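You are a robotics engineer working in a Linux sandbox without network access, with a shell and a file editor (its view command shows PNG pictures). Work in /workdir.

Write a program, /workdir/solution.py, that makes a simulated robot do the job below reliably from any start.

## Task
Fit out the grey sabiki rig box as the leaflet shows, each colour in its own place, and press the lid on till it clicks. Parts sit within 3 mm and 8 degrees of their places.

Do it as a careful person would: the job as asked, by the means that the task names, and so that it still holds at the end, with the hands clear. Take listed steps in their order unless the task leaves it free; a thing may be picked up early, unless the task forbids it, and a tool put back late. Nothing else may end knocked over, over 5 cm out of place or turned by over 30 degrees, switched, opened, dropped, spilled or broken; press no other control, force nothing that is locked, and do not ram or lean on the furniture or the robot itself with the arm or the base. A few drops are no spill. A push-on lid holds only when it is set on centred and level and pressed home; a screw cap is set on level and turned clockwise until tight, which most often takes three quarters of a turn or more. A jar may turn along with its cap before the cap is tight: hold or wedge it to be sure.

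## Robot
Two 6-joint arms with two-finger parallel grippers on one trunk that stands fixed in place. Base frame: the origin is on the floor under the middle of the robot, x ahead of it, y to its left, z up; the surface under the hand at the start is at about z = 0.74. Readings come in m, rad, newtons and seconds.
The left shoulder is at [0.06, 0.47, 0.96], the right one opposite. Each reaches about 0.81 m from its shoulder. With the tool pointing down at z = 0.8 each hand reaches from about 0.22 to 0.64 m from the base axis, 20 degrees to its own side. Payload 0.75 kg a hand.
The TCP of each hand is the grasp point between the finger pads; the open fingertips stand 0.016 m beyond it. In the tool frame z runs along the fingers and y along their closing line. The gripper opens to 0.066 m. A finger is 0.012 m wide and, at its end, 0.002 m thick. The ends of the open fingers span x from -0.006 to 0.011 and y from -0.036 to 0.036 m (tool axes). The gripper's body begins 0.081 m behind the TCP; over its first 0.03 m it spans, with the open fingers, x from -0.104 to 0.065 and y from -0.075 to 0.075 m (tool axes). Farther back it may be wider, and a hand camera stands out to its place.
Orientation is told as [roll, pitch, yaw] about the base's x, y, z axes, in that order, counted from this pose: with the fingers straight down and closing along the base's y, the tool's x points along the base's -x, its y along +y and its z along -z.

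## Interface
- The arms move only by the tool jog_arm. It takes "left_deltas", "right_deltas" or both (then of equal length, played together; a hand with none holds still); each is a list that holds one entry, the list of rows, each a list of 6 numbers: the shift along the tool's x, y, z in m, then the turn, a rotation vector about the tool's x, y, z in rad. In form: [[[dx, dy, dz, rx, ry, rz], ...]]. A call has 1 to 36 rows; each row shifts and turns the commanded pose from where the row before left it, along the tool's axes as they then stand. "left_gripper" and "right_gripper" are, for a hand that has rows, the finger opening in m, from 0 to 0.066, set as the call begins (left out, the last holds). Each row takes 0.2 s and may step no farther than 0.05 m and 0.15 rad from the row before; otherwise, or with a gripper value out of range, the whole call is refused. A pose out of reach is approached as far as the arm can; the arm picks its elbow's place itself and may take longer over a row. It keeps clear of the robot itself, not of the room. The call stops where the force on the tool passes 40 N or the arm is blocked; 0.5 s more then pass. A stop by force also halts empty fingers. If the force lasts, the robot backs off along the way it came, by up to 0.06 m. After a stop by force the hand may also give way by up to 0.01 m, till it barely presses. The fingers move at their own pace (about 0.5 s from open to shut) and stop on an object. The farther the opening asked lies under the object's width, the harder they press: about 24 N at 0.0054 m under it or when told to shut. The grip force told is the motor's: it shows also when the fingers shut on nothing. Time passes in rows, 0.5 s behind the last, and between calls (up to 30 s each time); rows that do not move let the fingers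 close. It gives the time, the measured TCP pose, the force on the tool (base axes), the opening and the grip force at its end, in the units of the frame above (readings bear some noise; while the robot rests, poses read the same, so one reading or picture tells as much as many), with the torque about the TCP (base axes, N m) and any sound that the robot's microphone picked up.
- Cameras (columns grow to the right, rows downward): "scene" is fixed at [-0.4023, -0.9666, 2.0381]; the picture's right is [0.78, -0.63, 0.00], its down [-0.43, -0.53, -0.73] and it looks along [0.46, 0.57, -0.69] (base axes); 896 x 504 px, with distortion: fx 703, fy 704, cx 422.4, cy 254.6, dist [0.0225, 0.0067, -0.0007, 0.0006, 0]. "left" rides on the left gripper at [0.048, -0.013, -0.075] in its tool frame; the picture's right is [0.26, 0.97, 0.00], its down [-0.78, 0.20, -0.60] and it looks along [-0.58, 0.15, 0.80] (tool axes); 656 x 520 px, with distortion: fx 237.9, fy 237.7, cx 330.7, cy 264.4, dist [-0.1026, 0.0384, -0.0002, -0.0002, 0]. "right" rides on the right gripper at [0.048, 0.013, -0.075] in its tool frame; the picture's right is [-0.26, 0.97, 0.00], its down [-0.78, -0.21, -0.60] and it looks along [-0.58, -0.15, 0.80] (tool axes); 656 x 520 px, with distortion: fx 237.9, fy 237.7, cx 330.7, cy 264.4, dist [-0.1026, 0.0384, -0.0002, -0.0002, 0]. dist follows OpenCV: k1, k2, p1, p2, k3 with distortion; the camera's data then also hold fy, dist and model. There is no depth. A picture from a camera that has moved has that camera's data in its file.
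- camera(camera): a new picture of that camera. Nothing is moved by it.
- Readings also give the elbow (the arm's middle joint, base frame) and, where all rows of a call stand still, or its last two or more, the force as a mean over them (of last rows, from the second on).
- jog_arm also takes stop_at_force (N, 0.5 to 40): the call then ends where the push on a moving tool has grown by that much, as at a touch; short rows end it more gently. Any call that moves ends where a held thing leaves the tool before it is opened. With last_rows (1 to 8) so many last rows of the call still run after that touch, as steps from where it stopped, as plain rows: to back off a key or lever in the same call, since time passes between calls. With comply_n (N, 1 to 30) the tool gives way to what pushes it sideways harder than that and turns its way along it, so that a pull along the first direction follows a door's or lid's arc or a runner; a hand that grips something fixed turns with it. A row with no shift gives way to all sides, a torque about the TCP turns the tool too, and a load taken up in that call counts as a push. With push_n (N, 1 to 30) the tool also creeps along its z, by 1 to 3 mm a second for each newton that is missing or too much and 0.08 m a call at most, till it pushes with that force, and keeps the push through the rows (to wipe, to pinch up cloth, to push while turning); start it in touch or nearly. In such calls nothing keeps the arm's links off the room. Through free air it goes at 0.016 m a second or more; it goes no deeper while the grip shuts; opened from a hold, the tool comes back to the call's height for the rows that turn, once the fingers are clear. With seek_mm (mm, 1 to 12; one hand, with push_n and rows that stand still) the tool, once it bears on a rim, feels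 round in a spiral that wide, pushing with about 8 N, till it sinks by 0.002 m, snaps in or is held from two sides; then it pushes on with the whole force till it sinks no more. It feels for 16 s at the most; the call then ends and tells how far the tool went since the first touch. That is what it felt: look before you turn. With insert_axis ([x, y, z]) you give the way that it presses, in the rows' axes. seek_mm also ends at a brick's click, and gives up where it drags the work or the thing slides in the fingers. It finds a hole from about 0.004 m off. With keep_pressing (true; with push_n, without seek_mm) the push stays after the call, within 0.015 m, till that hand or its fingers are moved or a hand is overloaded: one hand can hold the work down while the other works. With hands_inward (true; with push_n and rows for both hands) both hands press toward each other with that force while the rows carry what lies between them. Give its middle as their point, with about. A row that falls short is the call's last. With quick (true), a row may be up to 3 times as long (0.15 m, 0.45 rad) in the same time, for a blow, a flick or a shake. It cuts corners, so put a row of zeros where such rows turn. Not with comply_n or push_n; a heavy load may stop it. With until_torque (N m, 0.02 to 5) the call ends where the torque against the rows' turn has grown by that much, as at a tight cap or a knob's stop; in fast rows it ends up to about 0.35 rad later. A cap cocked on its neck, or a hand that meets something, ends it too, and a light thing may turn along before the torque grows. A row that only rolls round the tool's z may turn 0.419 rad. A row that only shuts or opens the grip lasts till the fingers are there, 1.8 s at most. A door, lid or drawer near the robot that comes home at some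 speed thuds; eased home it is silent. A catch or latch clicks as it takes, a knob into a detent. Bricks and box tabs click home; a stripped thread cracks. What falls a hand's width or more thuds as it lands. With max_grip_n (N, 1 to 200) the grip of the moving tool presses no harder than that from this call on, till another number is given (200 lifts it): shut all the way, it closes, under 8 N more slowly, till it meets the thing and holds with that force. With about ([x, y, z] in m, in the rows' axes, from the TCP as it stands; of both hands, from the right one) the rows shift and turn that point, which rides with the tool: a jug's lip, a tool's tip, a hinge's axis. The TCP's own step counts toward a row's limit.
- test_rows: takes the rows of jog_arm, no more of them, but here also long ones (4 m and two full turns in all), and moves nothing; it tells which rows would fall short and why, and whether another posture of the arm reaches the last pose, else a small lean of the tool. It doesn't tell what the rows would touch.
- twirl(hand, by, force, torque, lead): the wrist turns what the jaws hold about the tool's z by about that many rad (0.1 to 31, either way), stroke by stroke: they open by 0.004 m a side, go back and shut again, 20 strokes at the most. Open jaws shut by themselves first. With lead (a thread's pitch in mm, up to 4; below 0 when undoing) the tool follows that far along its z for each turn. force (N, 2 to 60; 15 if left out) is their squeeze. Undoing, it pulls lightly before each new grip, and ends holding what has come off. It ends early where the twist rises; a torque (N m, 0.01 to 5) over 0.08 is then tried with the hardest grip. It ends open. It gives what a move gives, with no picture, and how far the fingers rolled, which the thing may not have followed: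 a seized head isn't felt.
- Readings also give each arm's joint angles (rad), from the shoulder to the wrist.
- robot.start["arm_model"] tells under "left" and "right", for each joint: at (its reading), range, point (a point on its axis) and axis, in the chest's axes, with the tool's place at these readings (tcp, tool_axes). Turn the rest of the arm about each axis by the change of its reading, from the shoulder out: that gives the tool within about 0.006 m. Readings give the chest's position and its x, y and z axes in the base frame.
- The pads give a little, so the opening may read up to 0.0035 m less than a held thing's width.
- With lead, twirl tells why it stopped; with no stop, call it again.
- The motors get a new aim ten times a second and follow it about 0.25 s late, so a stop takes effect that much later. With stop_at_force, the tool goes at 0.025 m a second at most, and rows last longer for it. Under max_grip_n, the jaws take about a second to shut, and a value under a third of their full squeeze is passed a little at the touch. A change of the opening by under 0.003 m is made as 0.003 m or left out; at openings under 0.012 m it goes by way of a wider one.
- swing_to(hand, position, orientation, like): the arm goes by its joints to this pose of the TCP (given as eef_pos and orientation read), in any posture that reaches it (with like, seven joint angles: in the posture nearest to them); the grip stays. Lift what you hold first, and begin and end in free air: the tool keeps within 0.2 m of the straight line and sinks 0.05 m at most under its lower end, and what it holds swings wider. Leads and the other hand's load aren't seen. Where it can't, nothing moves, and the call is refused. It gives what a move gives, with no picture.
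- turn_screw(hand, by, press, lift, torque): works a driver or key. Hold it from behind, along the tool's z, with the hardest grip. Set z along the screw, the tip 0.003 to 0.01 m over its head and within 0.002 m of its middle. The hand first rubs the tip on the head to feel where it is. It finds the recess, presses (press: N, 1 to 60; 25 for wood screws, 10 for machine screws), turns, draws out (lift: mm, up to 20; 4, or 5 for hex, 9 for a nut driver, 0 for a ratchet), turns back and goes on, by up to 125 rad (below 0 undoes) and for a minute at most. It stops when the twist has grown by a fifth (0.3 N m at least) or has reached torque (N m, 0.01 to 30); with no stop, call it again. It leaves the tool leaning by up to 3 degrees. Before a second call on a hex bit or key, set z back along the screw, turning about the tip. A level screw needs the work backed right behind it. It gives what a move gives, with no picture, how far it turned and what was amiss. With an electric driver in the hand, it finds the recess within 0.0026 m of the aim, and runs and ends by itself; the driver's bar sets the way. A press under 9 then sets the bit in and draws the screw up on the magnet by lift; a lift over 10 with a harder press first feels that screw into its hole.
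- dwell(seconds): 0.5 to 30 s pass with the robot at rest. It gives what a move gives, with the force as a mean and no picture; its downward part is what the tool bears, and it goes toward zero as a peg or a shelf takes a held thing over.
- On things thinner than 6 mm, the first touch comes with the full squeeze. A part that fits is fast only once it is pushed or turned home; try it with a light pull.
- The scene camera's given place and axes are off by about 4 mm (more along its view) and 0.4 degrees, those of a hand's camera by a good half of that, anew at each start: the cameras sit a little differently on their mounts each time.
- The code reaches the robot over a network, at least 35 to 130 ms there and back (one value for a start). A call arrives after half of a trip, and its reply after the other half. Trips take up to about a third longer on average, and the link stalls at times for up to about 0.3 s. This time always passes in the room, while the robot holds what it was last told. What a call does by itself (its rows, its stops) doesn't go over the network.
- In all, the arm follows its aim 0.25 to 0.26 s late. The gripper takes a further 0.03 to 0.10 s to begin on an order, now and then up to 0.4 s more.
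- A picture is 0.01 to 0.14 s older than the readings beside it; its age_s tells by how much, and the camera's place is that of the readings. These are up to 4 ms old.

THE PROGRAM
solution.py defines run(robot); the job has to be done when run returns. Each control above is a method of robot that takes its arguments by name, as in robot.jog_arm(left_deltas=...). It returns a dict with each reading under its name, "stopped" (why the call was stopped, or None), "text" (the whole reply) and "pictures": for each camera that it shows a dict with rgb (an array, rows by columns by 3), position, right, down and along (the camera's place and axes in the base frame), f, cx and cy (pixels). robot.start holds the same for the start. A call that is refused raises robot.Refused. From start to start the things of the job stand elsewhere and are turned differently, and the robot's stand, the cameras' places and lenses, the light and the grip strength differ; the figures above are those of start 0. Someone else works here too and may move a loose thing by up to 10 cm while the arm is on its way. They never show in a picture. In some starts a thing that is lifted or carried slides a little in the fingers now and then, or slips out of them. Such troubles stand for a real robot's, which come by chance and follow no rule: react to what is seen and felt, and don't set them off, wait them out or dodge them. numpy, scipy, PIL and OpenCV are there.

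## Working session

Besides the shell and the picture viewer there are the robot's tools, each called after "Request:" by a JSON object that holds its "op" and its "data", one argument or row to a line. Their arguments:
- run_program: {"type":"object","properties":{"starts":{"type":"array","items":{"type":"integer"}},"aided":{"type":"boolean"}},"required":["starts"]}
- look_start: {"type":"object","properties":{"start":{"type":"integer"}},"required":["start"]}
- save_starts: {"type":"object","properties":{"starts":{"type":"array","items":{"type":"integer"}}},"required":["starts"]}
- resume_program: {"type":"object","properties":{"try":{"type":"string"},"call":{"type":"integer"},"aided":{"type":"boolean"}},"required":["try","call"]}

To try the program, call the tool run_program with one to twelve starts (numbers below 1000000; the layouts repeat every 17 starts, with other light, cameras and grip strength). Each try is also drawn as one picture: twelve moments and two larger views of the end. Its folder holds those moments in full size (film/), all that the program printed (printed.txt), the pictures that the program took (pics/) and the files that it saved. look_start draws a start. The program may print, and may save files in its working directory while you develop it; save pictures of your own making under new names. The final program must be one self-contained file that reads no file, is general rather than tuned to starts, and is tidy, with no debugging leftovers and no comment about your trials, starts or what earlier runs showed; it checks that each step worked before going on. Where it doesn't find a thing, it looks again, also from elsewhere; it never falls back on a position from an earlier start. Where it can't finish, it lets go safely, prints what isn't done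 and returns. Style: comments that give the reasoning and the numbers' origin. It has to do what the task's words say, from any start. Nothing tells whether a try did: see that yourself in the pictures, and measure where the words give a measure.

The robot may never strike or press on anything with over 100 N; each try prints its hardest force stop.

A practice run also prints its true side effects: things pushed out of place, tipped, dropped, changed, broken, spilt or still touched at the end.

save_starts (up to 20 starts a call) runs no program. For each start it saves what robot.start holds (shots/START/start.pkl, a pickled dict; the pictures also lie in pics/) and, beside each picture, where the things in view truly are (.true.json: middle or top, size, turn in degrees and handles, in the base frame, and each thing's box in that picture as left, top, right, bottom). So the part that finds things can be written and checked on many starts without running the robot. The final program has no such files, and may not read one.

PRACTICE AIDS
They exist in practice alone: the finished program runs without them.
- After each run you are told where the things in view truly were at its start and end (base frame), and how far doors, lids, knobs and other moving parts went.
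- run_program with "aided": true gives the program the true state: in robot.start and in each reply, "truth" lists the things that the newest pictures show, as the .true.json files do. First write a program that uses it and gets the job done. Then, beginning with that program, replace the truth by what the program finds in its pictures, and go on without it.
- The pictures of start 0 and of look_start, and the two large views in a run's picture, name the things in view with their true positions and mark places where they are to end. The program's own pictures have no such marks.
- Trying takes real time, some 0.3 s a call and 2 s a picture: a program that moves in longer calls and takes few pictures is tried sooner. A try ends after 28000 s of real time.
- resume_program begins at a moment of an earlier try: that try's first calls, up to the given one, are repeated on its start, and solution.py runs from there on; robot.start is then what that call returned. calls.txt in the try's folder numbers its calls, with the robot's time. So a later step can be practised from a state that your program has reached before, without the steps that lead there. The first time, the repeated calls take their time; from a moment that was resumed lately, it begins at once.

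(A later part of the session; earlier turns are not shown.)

```bash
cd /workdir; cat runs/042_start5/log.txt | cut -c1-220 | head -150
```

```text
   3   12.5     fingers r 20.0 -> 19.7 N 0.1 {}
   5   14.0     fingers r 66.0 -> 66.0 N 0.2 {}
   6   14.0 mount right [ 43.52  13.24 -75.27]
   7   15.6     fingers l 20.0 -> 20.2 N 0.0 {}
   9   17.1     fingers l 66.0 -> 65.6 N 0.1 {}
  10   17.1 mount left [ 45.74 -12.15 -76.48]
  11   20.9     land  l at [-54.5 211.9 219.7] off (-0.2 -0.2 -0.3 | -0.3 0.0 0.3) lag [-4  2  8  1 -3 -2] sag [ 0  5 10  0 -2 -2] F [-0.7, 1.5, 1.0] gap 65.6
  11   20.9   travel l [-54. 212. 220.] z [ 0.  0. -1.] q [0.6  0.31 1.44 0.01 1.39 0.6 ]
  12   20.9    look l score 0.57  news (0.3 -4.0 -4.4 | 0.2 -1.0 -0.6) off (0.1 -4.2 -4.8 | -0.1 -1.0 -0.3)
  13   24.5     land  l at [ 21.  263.8 133.7] off (1.8 1.7 0.2 | 0.1 -0.1 0.3) lag [-2  6  1  2  1 -1] sag [-1  4 12  2 -4  0] F [-0.3, -0.5, 1.0] gap 65.6
  13   24.5   travel l [ 19. 262. 133.] z [ 0.09  0.   -1.  ] q [ 0.43  0.47  1.47 -0.02  1.13  0.45]
  14   24.5    look l score 0.63  news (0.3 -0.6 -0.0 | -0.1 0.2 -0.1) off (2.1 1.1 0.2 | 0.1 0.1 0.2)
  14   24.5 winders True [('pur', 253), ('blu', 185), ('tea', 355), ('gre', 287), ('yel', 151), ('ora', 321), ('red', 219)]
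  15   29.4     land  l at [-181.   319.1  242.6] off (-0.6 -1.2 2.2 | -0.3 -0.2 -0.2) lag [-1  0  0  0  3 -5] sag [-2  5 10  1 -3  0] F [0.1, -0.3, 1.0] gap 65.6
  15   29.4   travel l [-180.  320.  240.] z [ 0.02  0.01 -1.  ] q [ 0.53 -0.25  2.03  0.    1.35  0.53]
  16   34.3     land  r at [-134.6   -3.7  224.3] off (0.8 -0.5 0.1 | -0.0 0.1 -0.1) lag [-4 43  2  5  3 -5] sag [ 0  5 10  0 -2 -2] F [0.6, 1.9, -0.4] gap 66.0
  16   34.3   travel r [-135.   -3.  224.] z [ 0.17  0.   -0.98] q [ 1.08  0.69  0.79 -0.15  1.58  1.08]
  17   34.3    look r score 0.72  news (0.5 -1.9 -0.9 | -1.2 -1.4 0.6) off (1.2 -2.4 -0.8 | -1.2 -1.3 0.5)
  17   34.3    search lid 1.29 [ -24.2 -255.5   23. ] z[-0. -0.  1.] x[1. 0. 0.] (0.3, 0.1)
  17   34.3    search sinker rack 1.54 [-140.2   74.8   15. ] z[-0.    0.01  1.  ] x[ 1. -0.  0.] (0.3, 0.1)
  17   34.3    search snap carton 1.37 [-126.9 -189.    24. ] z[-0.  0.  1.] x[-0.9   0.44 -0.  ] (0.3, 0.1)
  17   34.3    search pink bead tube 1.33 [-87.8 -56.1  23.2] z[0. 0. 1.] x[ 1.   -0.06  0.  ] (0.3, 0.1)
  17   34.3    search green bead tube 0.82 [100.9 -18.8  23.2] z[-0.  0.  1.] x[ 1.   -0.01  0.  ] (0.3, 0.1)
  18   41.2     land  r at [ -87.5 -242.3  221.3] off (-1.0 1.0 1.3 | 0.2 0.1 0.1) lag [2 3 1 2 6 0] sag [-1  5  9  0 -1 -2] F [0.1, -0.2, 1.1] gap 66.0
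  18   41.2   travel r [ -86. -243.  220.] z [ 0.  0. -1.] q [0.6  0.19 1.59 0.03 1.36 0.62]
  19   41.2    look r score 0.70  news (1.4 -0.3 0.1 | -0.1 -0.2 -0.1) off (0.4 0.6 1.4 | 0.1 -0.1 -0.0)
  20   45.1     land  r at [  10.  -183.4  205.8] off (0.5 -0.1 0.6 | -0.1 0.0 -0.1) lag [-3  5 -2  7  9 -7] sag [ 0  4  9  2  0 -2] F [-1.1, 0.0, 0.8] gap 66.0
  20   45.1   travel r [   9. -183.  205.] z [ 0.57  0.   -0.82] q [ 0.74  0.32  1.59 -0.53  0.85  1.04]
  21   45.1    look r score 0.84  news (1.4 -0.5 -1.1 | -0.2 -0.1 -0.1) off (1.9 -0.6 -0.5 | -0.3 -0.1 -0.2)
  21   45.1    search green bead tube 1.32 [115.3  -5.3   5.2] z[-0.01 -0.    1.  ] x[0.95 0.31 0.01] (0.3, 0.1)
  21   45.1  pick sinker rack ('left', 0, 29.8, 0)
  22   49.8     land  r at [-178.7 -339.3  244.2] off (0.0 1.4 0.7 | 0.2 -0.6 0.0) lag [ 7 -1  3 -3 -2  6] sag [-1  5  7  3  2 -3] F [0.1, 0.0, 1.5] gap 66.0
  22   49.8   travel r [-179. -341.  243.] z [ 0.02 -0.02 -1.  ] q [ 0.53 -0.25  2.04 -0.    1.34  0.53]
  23   55.9     land  l at [-141.7   70.5   72.5] off (-1.4 -0.7 -1.3 | 0.1 0.1 0.1) lag [ 0  5  3 -2  0  7] sag [-1  3  9  2 -2 -1] F [-0.4, -1.0, 1.4] gap 43.7
  23   55.9   travel l [-140.   71.   74.] z [ 0.   -0.01 -1.  ] q [ 0.94  0.58  1.5   0.03  1.06 -0.63]
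  24   55.9    look l score 0.63  news (-1.4 1.3 0.6 | -0.6 -0.1 0.2) off (-2.9 0.6 -0.7 | -0.5 -0.1 0.3)
  24   55.9    see sinker rack True 0.81/340 moved (0.0 -0.2 -0.2 | 0.5 0.2 -0.0) at [-140.2   74.7   14.8] (0.3, 0.1)
  24   55.9    search again sinker rack 1.50 [-140.1   74.7   14.6] z[ 0.   -0.01  1.  ] x[ 1. -0. -0.] (0.3, 0.1)
  25   63.1     move  l at [-139.2   71.4   35. ] off (0.9 0.7 -1.0 | 0.4 0.0 -0.1) lag [-2  9 -3  1  7 -1] sag [ 0  4  9  2 -3  1] F [-0.2, -0.8, 1.5] gap 43.7
  26   64.3     fingers l 0.0 -> 29.4 N 22.3 {'max_grip_n': 200}
  27   64.3    look l score 0.60  news (-0.3 -0.6 0.3 | -0.1 -0.0 0.0) off (0.5 0.2 -1.2 | 0.4 0.0 0.1)
  27   64.3    see sinker rack True 0.76/328 moved (0.5 -0.1 0.0 | -0.4 0.7 0.1) at [-139.6   74.5   14.6] (1, 0.1)
  27   64.3  berth (array([-31.5,  58. ,  19. ]), np.True_)
  28   69.2     land  l at [-29.   55.9  73.4] off (1.0 2.0 -1.3 | 0.4 -0.0 -0.3) lag [ 1  6  3 -1  3 -1] sag [ 0  4  9  2 -3  1] F [0.2, -1.1, 0.7] gap 29.4
  28   69.2   travel l [-30.  54.  75.] z [-0.    0.01 -1.  ] q [ 0.8   0.91  0.89  0.    1.37 -0.77]
  29   69.2    look l score 0.68  news (-0.2 1.1 0.0 | 0.1 0.2 0.0) off (0.7 3.1 -1.3 | 0.5 0.1 -0.3)
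  29   69.2    load 0.17 0.79/328  from grip (0.3 -0.1 -0.5 | 0.7 0.3 -0.1) at [-29.3  61.1  53.7]
  30   72.6     move  l at [-31.5  54.6  51.9] off (-1.3 0.8 -2.5 | 0.3 0.3 0.2) lag [-2  8  4 -1  4  0] sag [ 0  5  9 -1 -1 -1] F [-0.3, 1.1, 0.8] gap 29.4
  30   72.6    passes (1.5 -0.5 15.5 | 0.0 0.0 0.0) True part off (0.1 0.5 13.1 | 0.3 0.3 0.2)
  31   75.0     move  l at [-32.1  54.1  45.9] off (1.6 -0.1 0.1 | 0.1 0.2 -0.0) lag [-5 12 -5  0  5 -7] sag [ 0  5  9 -1 -1 -1] F [2.0, -1.1, 1.7] gap 29.4
  31   75.0    passes (-2.0 0.0 7.0 | 0.0 0.0 0.0) True part off (-0.5 -0.0 7.1 | 0.1 0.2 -0.0)
  32   77.0     move  l at [-32.3  54.4  40.2] off (1.3 0.2 1.9 | -0.1 -0.0 0.0) lag [-5  4 -2 -1  6 -6] sag [ 0  5  9 -1 -1 -1] F [0.7, -0.8, 11.9] gap 29.4
  32   77.0    passes (-2.0 0.0 -0.5 | 0.0 0.0 0.0) True part off (-0.7 0.2 1.4 | -0.1 -0.0 0.0)
  32   77.0   GO_IN sinker rack True height 0 final
  33   79.5     fingers l 43.8 -> 43.3 N 0.0 {}
  34   81.7     move  l at [-32.3  54.2  66.7] off (0.1 -0.3 1.9 | 0.0 0.0 0.0) lag [ 0 44  9 -1  3 -1] sag [ 0  5  9 -1 -1 -1] F [0.6, 0.0, -1.3] gap 43.3
  35   81.7    look l score 0.62  news (0.6 -0.1 0.6 | 0.0 0.2 0.0) off (0.7 -0.4 2.6 | 0.1 0.2 0.0)
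  35   81.7    confirm sinker rack 0.82/352 0.83/352 0.83/356 0.83/362 0.83/352 moved (-0.3 -0.3 0.2 | 0.2 0.1 -0.1) (2, 0.15)
  35   81.7 == FIT sinker rack True (-0.3 -0.3 0.2 | 0.2 0.1 -0.1)
  36   88.8     land  l at [-50.2 -37.4 128.1] off (-2.3 0.4 -3.0 | 0.2 0.5 -0.1) lag [-1  5  9  9  2 -5] sag [ 0  5  9 -1 -1 -1] F [0.1, 0.7, 1.6] gap 66.0
  36   88.8   travel l [-48. -38. 131.] z [ 0.5   0.   -0.87] q [ 1.07  0.88  0.84 -0.46  1.21  1.2 ]
  37   88.8    look l score 0.66  news (-3.0 -1.1 0.3 | -0.3 0.1 -0.0) off (-5.2 -0.7 -2.8 | -0.1 0.6 -0.1)
  38   92.1     land  l at [-11.8  33.1 128.9] off (1.4 1.0 -3.7 | 0.3 -0.1 0.2) lag [ 2 12  3  0  1 -1] sag [ 0  5 11  2 -1 -2] F [-1.7, 2.0, 0.4] gap 66.0
  38   92.1   travel l [-13.  32. 133.] z [ 0.26  0.   -0.97] q [ 0.87  0.82  0.89 -0.2   1.28  0.93]
  39   92.1    look l score 0.59  news (0.0 0.1 -1.0 | 0.1 0.0 0.1) off (1.4 1.0 -4.7 | 0.5 -0.1 0.3)
  40   95.3     land  l at [  9.1 101.6 128. ] off (-0.6 -0.6 -0.5 | -0.0 0.1 0.1) lag [3 9 3 0 2 0] sag [ 0  8 10  2 -2  0] F [-2.2, 2.2, 0.0] gap 66.0
  40   95.3   travel l [ 10. 102. 129.] z [ 0.09  0.   -1.  ] q [ 0.71  0.76  0.97 -0.04  1.35  0.73]
  41   95.3    look l score 0.64  news (0.7 0.3 -0.5 | 0.1 -0.0 -0.1) off (0.1 -0.3 -0.9 | 0.1 0.1 0.1)
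  41   95.3  pick 16 mm sinker ('left', 83, 16.0, 0)
  42  103.2     land  l at [-153.8  281.6   81.8] off (1.2 0.6 2.3 | 0.2 -0.6 -0.3) lag [  2   0   0 -10   2   5] sag [ 0  9 10  2 -1  0] F [-0.2, 0.8, 0.9] gap 29.9
  42  103.2   travel l [-155.  281.   80.] z [ 0.   -0.79 -0.61] q [0.07 0.27 2.42 1.33 0.97 0.55]
  43  103.2    look l score 0.62  news (0.3 -1.1 2.2 | -0.2 0.1 0.1) off (1.6 -0.5 4.5 | -0.0 -0.5 -0.1)
  43  103.2    see 16 mm sinker True 0.82/60 moved (-0.2 0.3 -0.0 | 0.0 -0.3 -0.1) at [-155.2  270.3   24.5] (2, 0.15)
  44  106.8     move  l at [-152.5  281.4   36.9] off (2.8 0.1 0.2 | 0.0 -0.3 0.2) lag [ 2  6 10 -1  0  3] sag [ 0  5  9 -1 -1  1] F [-1.9, 0.1, 0.9] gap 29.9
  45  108.0     fingers l 0.0 -> 15.1 N 21.6 {'max_grip_n': 200}
  46  108.0    look l score 0.69  news (-0.2 0.0 0.5 | 0.0 0.1 -0.1) off (1.2 -1.0 0.4 | 0.1 -0.1 -0.2)
  46  108.0    see 16 mm sinker True 0.80/58 moved (0.9 -1.6 0.0 | 1.7 1.2 -0.1) at [-154.3  268.6   24.5] (2, 0.15)
  46  108.0  berth (array([-98., 143.,   8.]), np.False_)
  46  108.0  berth (array([-98., 143.,   8.]), np.False_)
  47  115.9     land  l at [-97.6 129.3  34.6] off (0.4 -1.4 -1.0 | -0.2 -0.0 -0.0) lag [-2  9 10  5  0 -2] sag [ 0  5  9 -1 -1  1] F [-2.8, 2.3, 0.6] gap 15.0
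  47  115.9   travel l [-98. 131.  36.] z [-0.    0.59 -0.81] q [ 0.94  0.96  1.05 -0.33  1.66  2.58]
  48  115.9    look l score 0.67  news (-0.2 -1.0 -0.4 | -0.0 0.1 0.1) off (0.2 -2.4 -1.5 | -0.3 0.0 0.0)
  48  115.9    load 0.17 0.63/73 0.63/73 0.63/73 0.39/74 0.62/71 0.43/79 0.12/82 0.63/73 0.61/74 0.64/73  from grip (0.2 0.2 0.6 | -0.3 2.0 -0.3) at [-98.  140.7  21.4]
  49  118.9     move  l at [-97.6 129.7  20.2] off (0.3 -0.5 0.4 | 0.1 0.0 0.1) lag [-2 10  6  5  7 -3] sag [ 0  7  6  0 -2  1] F [-1.0, 0.3, 3.9] gap 15.0
  49  118.9    passes (0.0 0.0 -0.5 | 0.0 0.0 0.0) True part off (0.2 -0.5 -0.1 | 0.1 0.0 0.1)
  49  118.9   GO_IN 16 mm sinker True height 0 relay
  50  121.0     fingers l 30.0 -> 29.9 N 0.0 {}
  51  123.4     move  l at [-98.  128.8  51. ] off (-0.4 -0.8 2.1 | -0.2 0.1 0.0) lag [ 0 42 -3  7 -1  2] sag [ 0  7  6  0 -2  1] F [1.1, -1.9, -2.5] gap 29.9
  51  123.4  pick 16 mm sinker ('left', 70, 16.0, 0)
  53  132.9     land  l at [-97.7 132.5  62.4] off (0.3 0.4 1.6 | 0.1 0.1 -0.0) lag [ 1  5 -4 -4 10  3] sag [ 0  7  6  0 -2  1] F [-0.1, -0.1, 1.2] gap 29.9
  53  132.9   travel l [-98. 132.  61.] z [ 0.   -0.13 -0.99] q [ 0.74  0.51  1.68  0.14  0.88 -0.9 ]
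  54  132.9    look l score 0.62  news (-0.3 0.5 -0.3 | -0.0 -0.0 0.1) off (0.0 0.9 1.3 | 0.1 0.1 0.0)
  54  132.9    see 16 mm sinker True 0.48/100 0.48/100 moved (2.6 -1.6 -0.0 | 0.0 0.0 -0.2) at [-95.4 141.4   8. ] (0.3, 0.1)
  55  135.2     land  l at [-95.2 130.8  37.3] off (0.2 0.2 -0.5 | 0.2 0.1 -0.4) lag [ 0  9 -4 -5  8 -1] sag [0 6 5 0 1 1] F [1.4, -0.5, 1.5] gap 29.9
  56  135.2    look l score 0.60  news (-0.1 -0.2 0.2 | -0.1 -0.0 0.1) off (0.1 -0.0 -0.2 | 0.1 0.0 -0.3)
  56  135.2    see 16 mm sinker True 0.42/113 0.42/113 moved (-0.0 0.3 -0.0 | -0.1 0.0 -0.3) at [-95.4 141.8   8. ] (0.3, 0.1)
  57  138.8     move  l at [-94.5 131.6  18.8] off (1.0 0.7 -0.6 | 0.0 -0.1 0.1) lag [ 0  8 -2 -5  3  2] sag [ 0  7  4  0  2 -1] F [1.5, -0.1, 1.4] gap 29.9
  58  140.0     fingers l 0.0 -> 15.0 N 22.3 {'max_grip_n': 200}
  59  140.0    look l score 0.59  news (-0.5 0.6 -0.2 | 0.0 0.1 0.0) off (0.9 1.0 -0.8 | -0.0 -0.1 0.1)
  59  140.0    see 16 mm sinker False 0.25/99 moved (0.0 0.0 0.0 | 0.0 0.0 0.0) at [-95.4 141.8   8. ] (0.3, 0.1)
  59  140.0  berth (array([ 8., 30., 29.]), np.True_)
  60  146.7     land  l at [15.5 32.7 35.5] off (-2.3 -0.0 -3.8 | 0.2 0.3 -0.1) lag [ 4 10  3 -2  4  1] sag [ 0  7  4  0  2 -1] F [-1.3, 0.4, 2.3] gap 15.0
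  60  146.7   travel l [18. 33. 39.] z [ 0.13 -0.26 -0.96] q [0.74 0.93 0.99 0.15 0.95 0.69]
  61  147.8     fingers l 25.0 -> 24.0 N 0.0 {}
  62  149.9     move  l at [17.7 28.4 71.1] off (1.1 -0.5 3.1 | 0.1 -0.1 0.1) lag [ 1 47  2  0  7  1] sag [ 1  8  6  0  1 -1] F [-0.1, 0.1, -2.7] gap 25.0
  63  149.9    look l score 0.65  news (-0.1 -0.9 -0.8 | 0.1 -0.0 -0.2) off (1.0 -1.4 2.3 | 0.1 -0.2 -0.0)
  63  149.9 CASE 16 mm sinker [ 5. 30. 20.] -66.0 82
  64  153.7     land  l at [-10.1 109.  125.8] off (0.9 0.7 0.8 | 0.0 -0.2 0.4) lag [2 7 0 1 4 1] sag [ 1  8  6  0  1 -1] F [-0.3, 0.9, 0.8] gap 65.6
  64  153.7   travel l [-11. 108. 125.] z [ 0.  0. -1.] q [0.7  0.73 1.03 0.02 1.38 0.71]
  65  153.7    look l score 0.59  news (0.8 0.7 -0.1 | 0.1 -0.1 0.0) off (1.7 1.4 0.7 | 0.1 -0.3 0.4)
  66  156.9     land  l at [-74.2  37.2 123.8] off (-3.2 -1.1 -1.2 | 0.1 0.3 -0.1) lag [ 3  8  4 -2  5  0] sag [ 0  8  6 -1  1  1] F [-0.3, 1.8, 0.5] gap 65.6
  66  156.9   travel l [-71.  38. 125.] z [ 0.  0. -1.] q [0.88 0.77 0.98 0.02 1.41 0.88]
  67  156.9    look l score 0.60  news (-0.3 -0.4 0.6 | -0.1 -0.0 -0.0) off (-3.5 -1.5 -0.6 | 0.0 0.3 -0.1)
  68  160.1     land  l at [-56.4 -31.9 132.8] off (0.2 -0.2 -0.3 | -0.0 0.1 0.0) lag [-1 10 -3  6  7 -3] sag [2 7 8 0 1 2] F [0.7, -1.1, 1.4] gap 65.6
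  68  160.1   travel l [-57. -32. 133.] z [ 0.34  0.   -0.94] q [ 1.02  0.91  0.72 -0.28  1.34  1.07]
  69  160.1    look l score 0.64  news (-0.5 -0.0 -0.5 | 0.0 0.1 0.0) off (-0.3 -0.2 -0.9 | -0.0 0.2 0.0)
  69  160.1    search 16 mm sinker 0.82 [-33.5  30.5  33.5] z[-0.02  0.11  0.99] x[1.   0.05 0.01] (2, 0.15)
  69  160.1    search 16 mm sinker 0.87 [-77.4 -34.1  21.5] z[-0.  0.  1.] x[ 1. -0.  0.] (0.3, 0.1)
  70  165.5     land  l at [-54.1  50.1 124.9] off (2.6 2.1 -0.1 | 0.0 -0.2 0.1) lag [-1  8  2 -5  3  1] sag [2 9 7 1 2 1] F [0.3, -0.5, 1.1] gap 65.6
  70  165.5   travel l [-57.  48. 125.] z [ 0.  0. -1.] q [0.84 0.78 0.96 0.02 1.41 0.84]
  71  165.5    look l score 0.62  news (-0.3 -0.4 0.5 | -0.1 -0.0 -0.0) off (2.3 1.7 0.4 | -0.1 -0.2 0.1)
  72  168.7     land  l at [-118.1  -22.6  121.1] off (-1.5 -0.6 -3.9 | 0.3 0.4 -0.2) lag [-1 18 -5  0  8 -5] sag [0 8 7 0 1 0] F [-4.5, 5.1, -1.2] gap 65.6
  72  168.7   travel l [-117.  -22.  125.] z [ 0.  0. -1.] q [1.   0.89 0.75 0.02 1.51 1.01]
  73  168.7    look l score 0.61  news (-0.0 0.5 -0.3 | 0.1 0.0 0.1) off (-1.5 -0.1 -4.2 | 0.4 0.4 -0.1)
  74  174.2     land  l at [-180.2  320.6  244.2] off (-0.4 0.6 3.6 | 0.0 -0.7 0.0) lag [ 7  0 -2 -2  8  9] sag [ 0 12  6  1  2  0] F [1.4, 0.2, 0.9] gap 65.6
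  74  174.2   travel l [-180.  320.  241.] z [ 0.02  0.01 -1.  ] q [ 0.53 -0.26  2.04 -0.01  1.35  0.53]
  75  178.7     land  r at [ -59.1 -117.4  122.8] off (-0.2 -0.1 -2.2 | -0.2 0.4 -0.2) lag [-1  9 -2  1  7 -3] sag [ 2  2  8  2 -1 -1] F [0.6, 0.6, 1.3] gap 66.0
  75  178.7   travel r [ -59. -117.  125.] z [ 0.  0. -1.] q [0.77 0.63 1.23 0.03 1.29 0.79]
  76  178.7    look r score 0.68  news (0.8 0.0 0.1 | -0.0 0.2 0.1) off (0.6 -0.1 -2.1 | -0.2 0.5 -0.1)
  76  178.7    examine 16 mm sinker 0.25/0.47 [-67.1 -41.5  24.1] z[-0.2  -0.42  0.88] x[0.45 0.76 0.47] (4, 1.5) hunch [-77.4 -34.1  21.5] z[-0.  0.  1.] x[ 1. -0.  0.]
  76  178.7    TRUE [ 5. 30. 20.] -66.0 82
  76  178.7    examine 16 mm sinker 0.33/0.66 [-34.   24.1  53.7] z[-0.1  -0.15  0.98] x[ 0.98 -0.15  0.08] (4, 1.5) hunch [-31.8  26.2  63.5] z[ 0. -0.  1.] x[ 1. -0. -0.]
  76  178.7    TRUE [ 5. 30. 20.] -66.0 82
  77  185.8     land  r at [-178.2 -341.8  244.1] off (0.2 -1.0 1.3 | -0.1 -0.2 0.3) lag [ 2  2 -1  3  7 -3] sag [1 5 6 3 1 0] F [-0.3, 0.2, 1.8] gap 66.0
  77  185.8   travel r [-178. -341.  243.] z [ 0.02 -0.02 -1.  ] q [ 0.53 -0.25  2.04 -0.    1.35  0.52]
  78  191.1     land  l at [-53.9 -39.5 127. ] off (-0.8 -1.0 -1.4 | -0.2 0.1 -0.2) lag [ 1  8  1  6  1 -1] sag [ 2  7  5 -1  3  2] F [-0.2, -1.2, 1.1] gap 65.6
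  78  191.1   travel l [-53. -39. 128.] z [ 0.49 -0.   -0.87] q [ 1.07  0.88  0.84 -0.46  1.2   1.2 ]
  79  191.1    look l score 0.65  news (-0.0 -0.3 0.2 | -0.1 0.0 -0.0) off (-0.8 -1.2 -1.2 | -0.2 0.2 -0.2)
  80  194.3     land  l at [ -9.8  35.  127.8] off (1.9 1.8 -0.1 | 0.1 -0.2 0.1) lag [ 1  7  1  0  3 -1] sag [2 7 6 0 1 2] F [0.1, -0.8, 1.9] gap 65.6
  80  194.3   travel l [-12.  33. 128.] z [ 0.26  0.01 -0.97] q [ 0.87  0.82  0.89 -0.2   1.28  0.93]
  81  194.3    look l score 0.60  news (0.1 0.5 -0.6 | 0.1 0.0 0.1) off (2.0 2.3 -0.6 | 0.2 -0.1 0.2)
  82  197.5     land  l at [  9.6 102.5 128.2] off (-0.2 0.6 0.7 | -0.0 0.1 -0.0) lag [ 2  6  1 -2  6 -3] sag [1 7 6 0 1 2] F [1.3, -0.6, 1.8] gap 65.6
  82  197.5   travel l [ 10. 102. 128.] z [ 0.09  0.   -1.  ] q [ 0.71  0.76  0.97 -0.04  1.35  0.72]
  83  197.5    look l score 0.64  news (0.7 -0.2 0.5 | -0.0 -0.1 -0.1) off (0.5 0.4 1.1 | -0.0 -0.0 -0.1)
  83  197.5    search 16 mm sinker 0.84 [ 3.9 26.3 22.7] z[-0.01 -0.17  0.99] x[1.   0.03 0.01] (4, 1.5)
  83  197.5    search 16 mm sinker 1.35 [ 2.2 28.5 26.6] z[ 0.24 -0.12  0.96] x[ 0.97  0.04 -0.24] (4, 1.5)
  83  197.5    examine 16 mm sinker 0.44/0.99 [ 7.4 32.4 19. ] z[ 0.99 -0.09 -0.1 ] x[ 0.09  1.   -0.  ] (4, 1.5) hunch [ 2.2 28.5 26.6] z[ 0.24 -0.12  0.96] x[ 0.97  0.04 -0.24]
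  83  197.5    TRUE [ 5. 30. 20.] -66.0 82
  84  203.5     land  l at [-113.7   22.3  230.6] off (-0.1 0.2 7.4 | -0.5 -0.6 -0.1) lag [ 0 31 -2  1  6 -3] sag [0 7 6 1 2 1] F [3.1, -5.0, 1.8] gap 65.6
  84  203.5   travel l [-114.   22.  223.] z [ 0.09  0.   -1.  ] q [ 0.98  0.61  0.9  -0.06  1.57  0.98]
```

```bash
cd /workdir; grep -n "CASE\|RESULT\|== FIT\|setback\|SETBACK\|out of reach\|came down" runs/042_start5/log.txt | cut -c1-200; cat runs/042_start5/printed.txt | cut -c1-200 | head -60; cat dev/e18.py
```

```text
59:  35   81.7 == FIT sinker rack True (-0.3 -0.3 0.2 | 0.2 0.1 -0.1)
107:  63  149.9 CASE 16 mm sinker [ 5. 30. 20.] -66.0 82
316: 173  425.7 == FIT 16 mm sinker True (0.3 -0.6 0.0 | -0.8 1.0 -0.0)
317: 173  425.7 RESULT 16 mm sinker True [-31.  25.  34.] 7.0 0
356: 196  490.3 CASE 10 mm sinker [19. 60.  9.] -90.0 90
536: 295  771.5 PRINT 10 mm sinker: the pose is out of reach
585: 320  831.8 PRINT 10 mm sinker: a finger came down on something
599: 326  846.5 PRINT 10 mm sinker: a finger came down on something
639: 342  897.5 == FIT 10 mm sinker False (241.5 263.6 -46.8 | 27.7 85.4 0.2)
640: 342  897.5 RESULT 10 mm sinker False [271. 401.  -9.] -107.0 90
16 mm sinker: it slipped out of the fingers
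10 mm sinker: it stays in a winder's slot
10 mm sinker: the pose is out of reach
10 mm sinker: a finger came down on something
10 mm sinker: a finger came down on something
10 mm sinker: it is never where it was last seen
def experiment(robot):
    b = Bench(robot); b.get_ready(); b.survey()
    rng = np.random.default_rng(int(robot.start['pictures']['scene']['rgb'].sum()) + 1)
    if not fit(b, b.parts[0]): return
    b.picture_box()
    def truth(s):
        t = _ST['truth'][{16: 'thickest', 14: 'thick', 12: 'thin', 10: 'thinnest'}[int(s.name[:2])] + ' pencil sinker']
        return (1000 * np.array(t['centre']) - _ST['origin']).round(), t['yaw'], t['tilt']
    now = [None]
    _wrap(Bench, 'examine', lambda r, bb, p, *a, **k: 'mm' in p.name and log('   TRUE', *truth(p)))
    _wrap(None, 'reach_in', lambda r, bb, c, o, **k: log('REACH', np.round(c), o, 'lean %.0f' % (np.arccos(-r[1][2, 2]) / DEG), (carry(r[0].tool, TIPS) - carry(r[1], TIPS)).mean(0).round(1), *truth(now[0])))
    def lay(s, where):
        keep = s.host, s.berth, s.relays
        s.host, s.berth, s.relays = None, Berth(where), []
        try:
            for _ in range(4):
                route, arm = take(b, s)
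                berth, final = route.berth_for(arm)
                if final:
                    b.travel(arm, berth.pose @ inverse(arm.load.pose)); arm.set_fingers(arm.gap + 10); arm.load = None
                    b.check(arm, arm.shift(raised(arm.tool, 30))); b.look(arm)
                    return True
                put(b, arm, route)
        finally: s.host, s.berth, s.relays = keep
    for s, slot in ((b.parts[1], rng.choice([30, 30, 0])), (b.parts[2 + _ST['start'] % 3], 60)):
        now[0] = s
        try:
            if not lay(s, pose((rng.choice([8, 8, 19]), slot, 29), rotation(np.pi / 2 * Y))): continue
        except Setback as e:
            log('SETBACK', e); b.working.load = None; s.lose(); fit(b, s); continue
        s.pose = raised(s.place, 30); s.lose(); s.ambiguous = True
        log('CASE', s.name, *truth(s))
        ok = fit(b, s)
        log('RESULT', s.name, ok, *truth(s))
        if not ok: break
    empty_hands(b); b.park()
```

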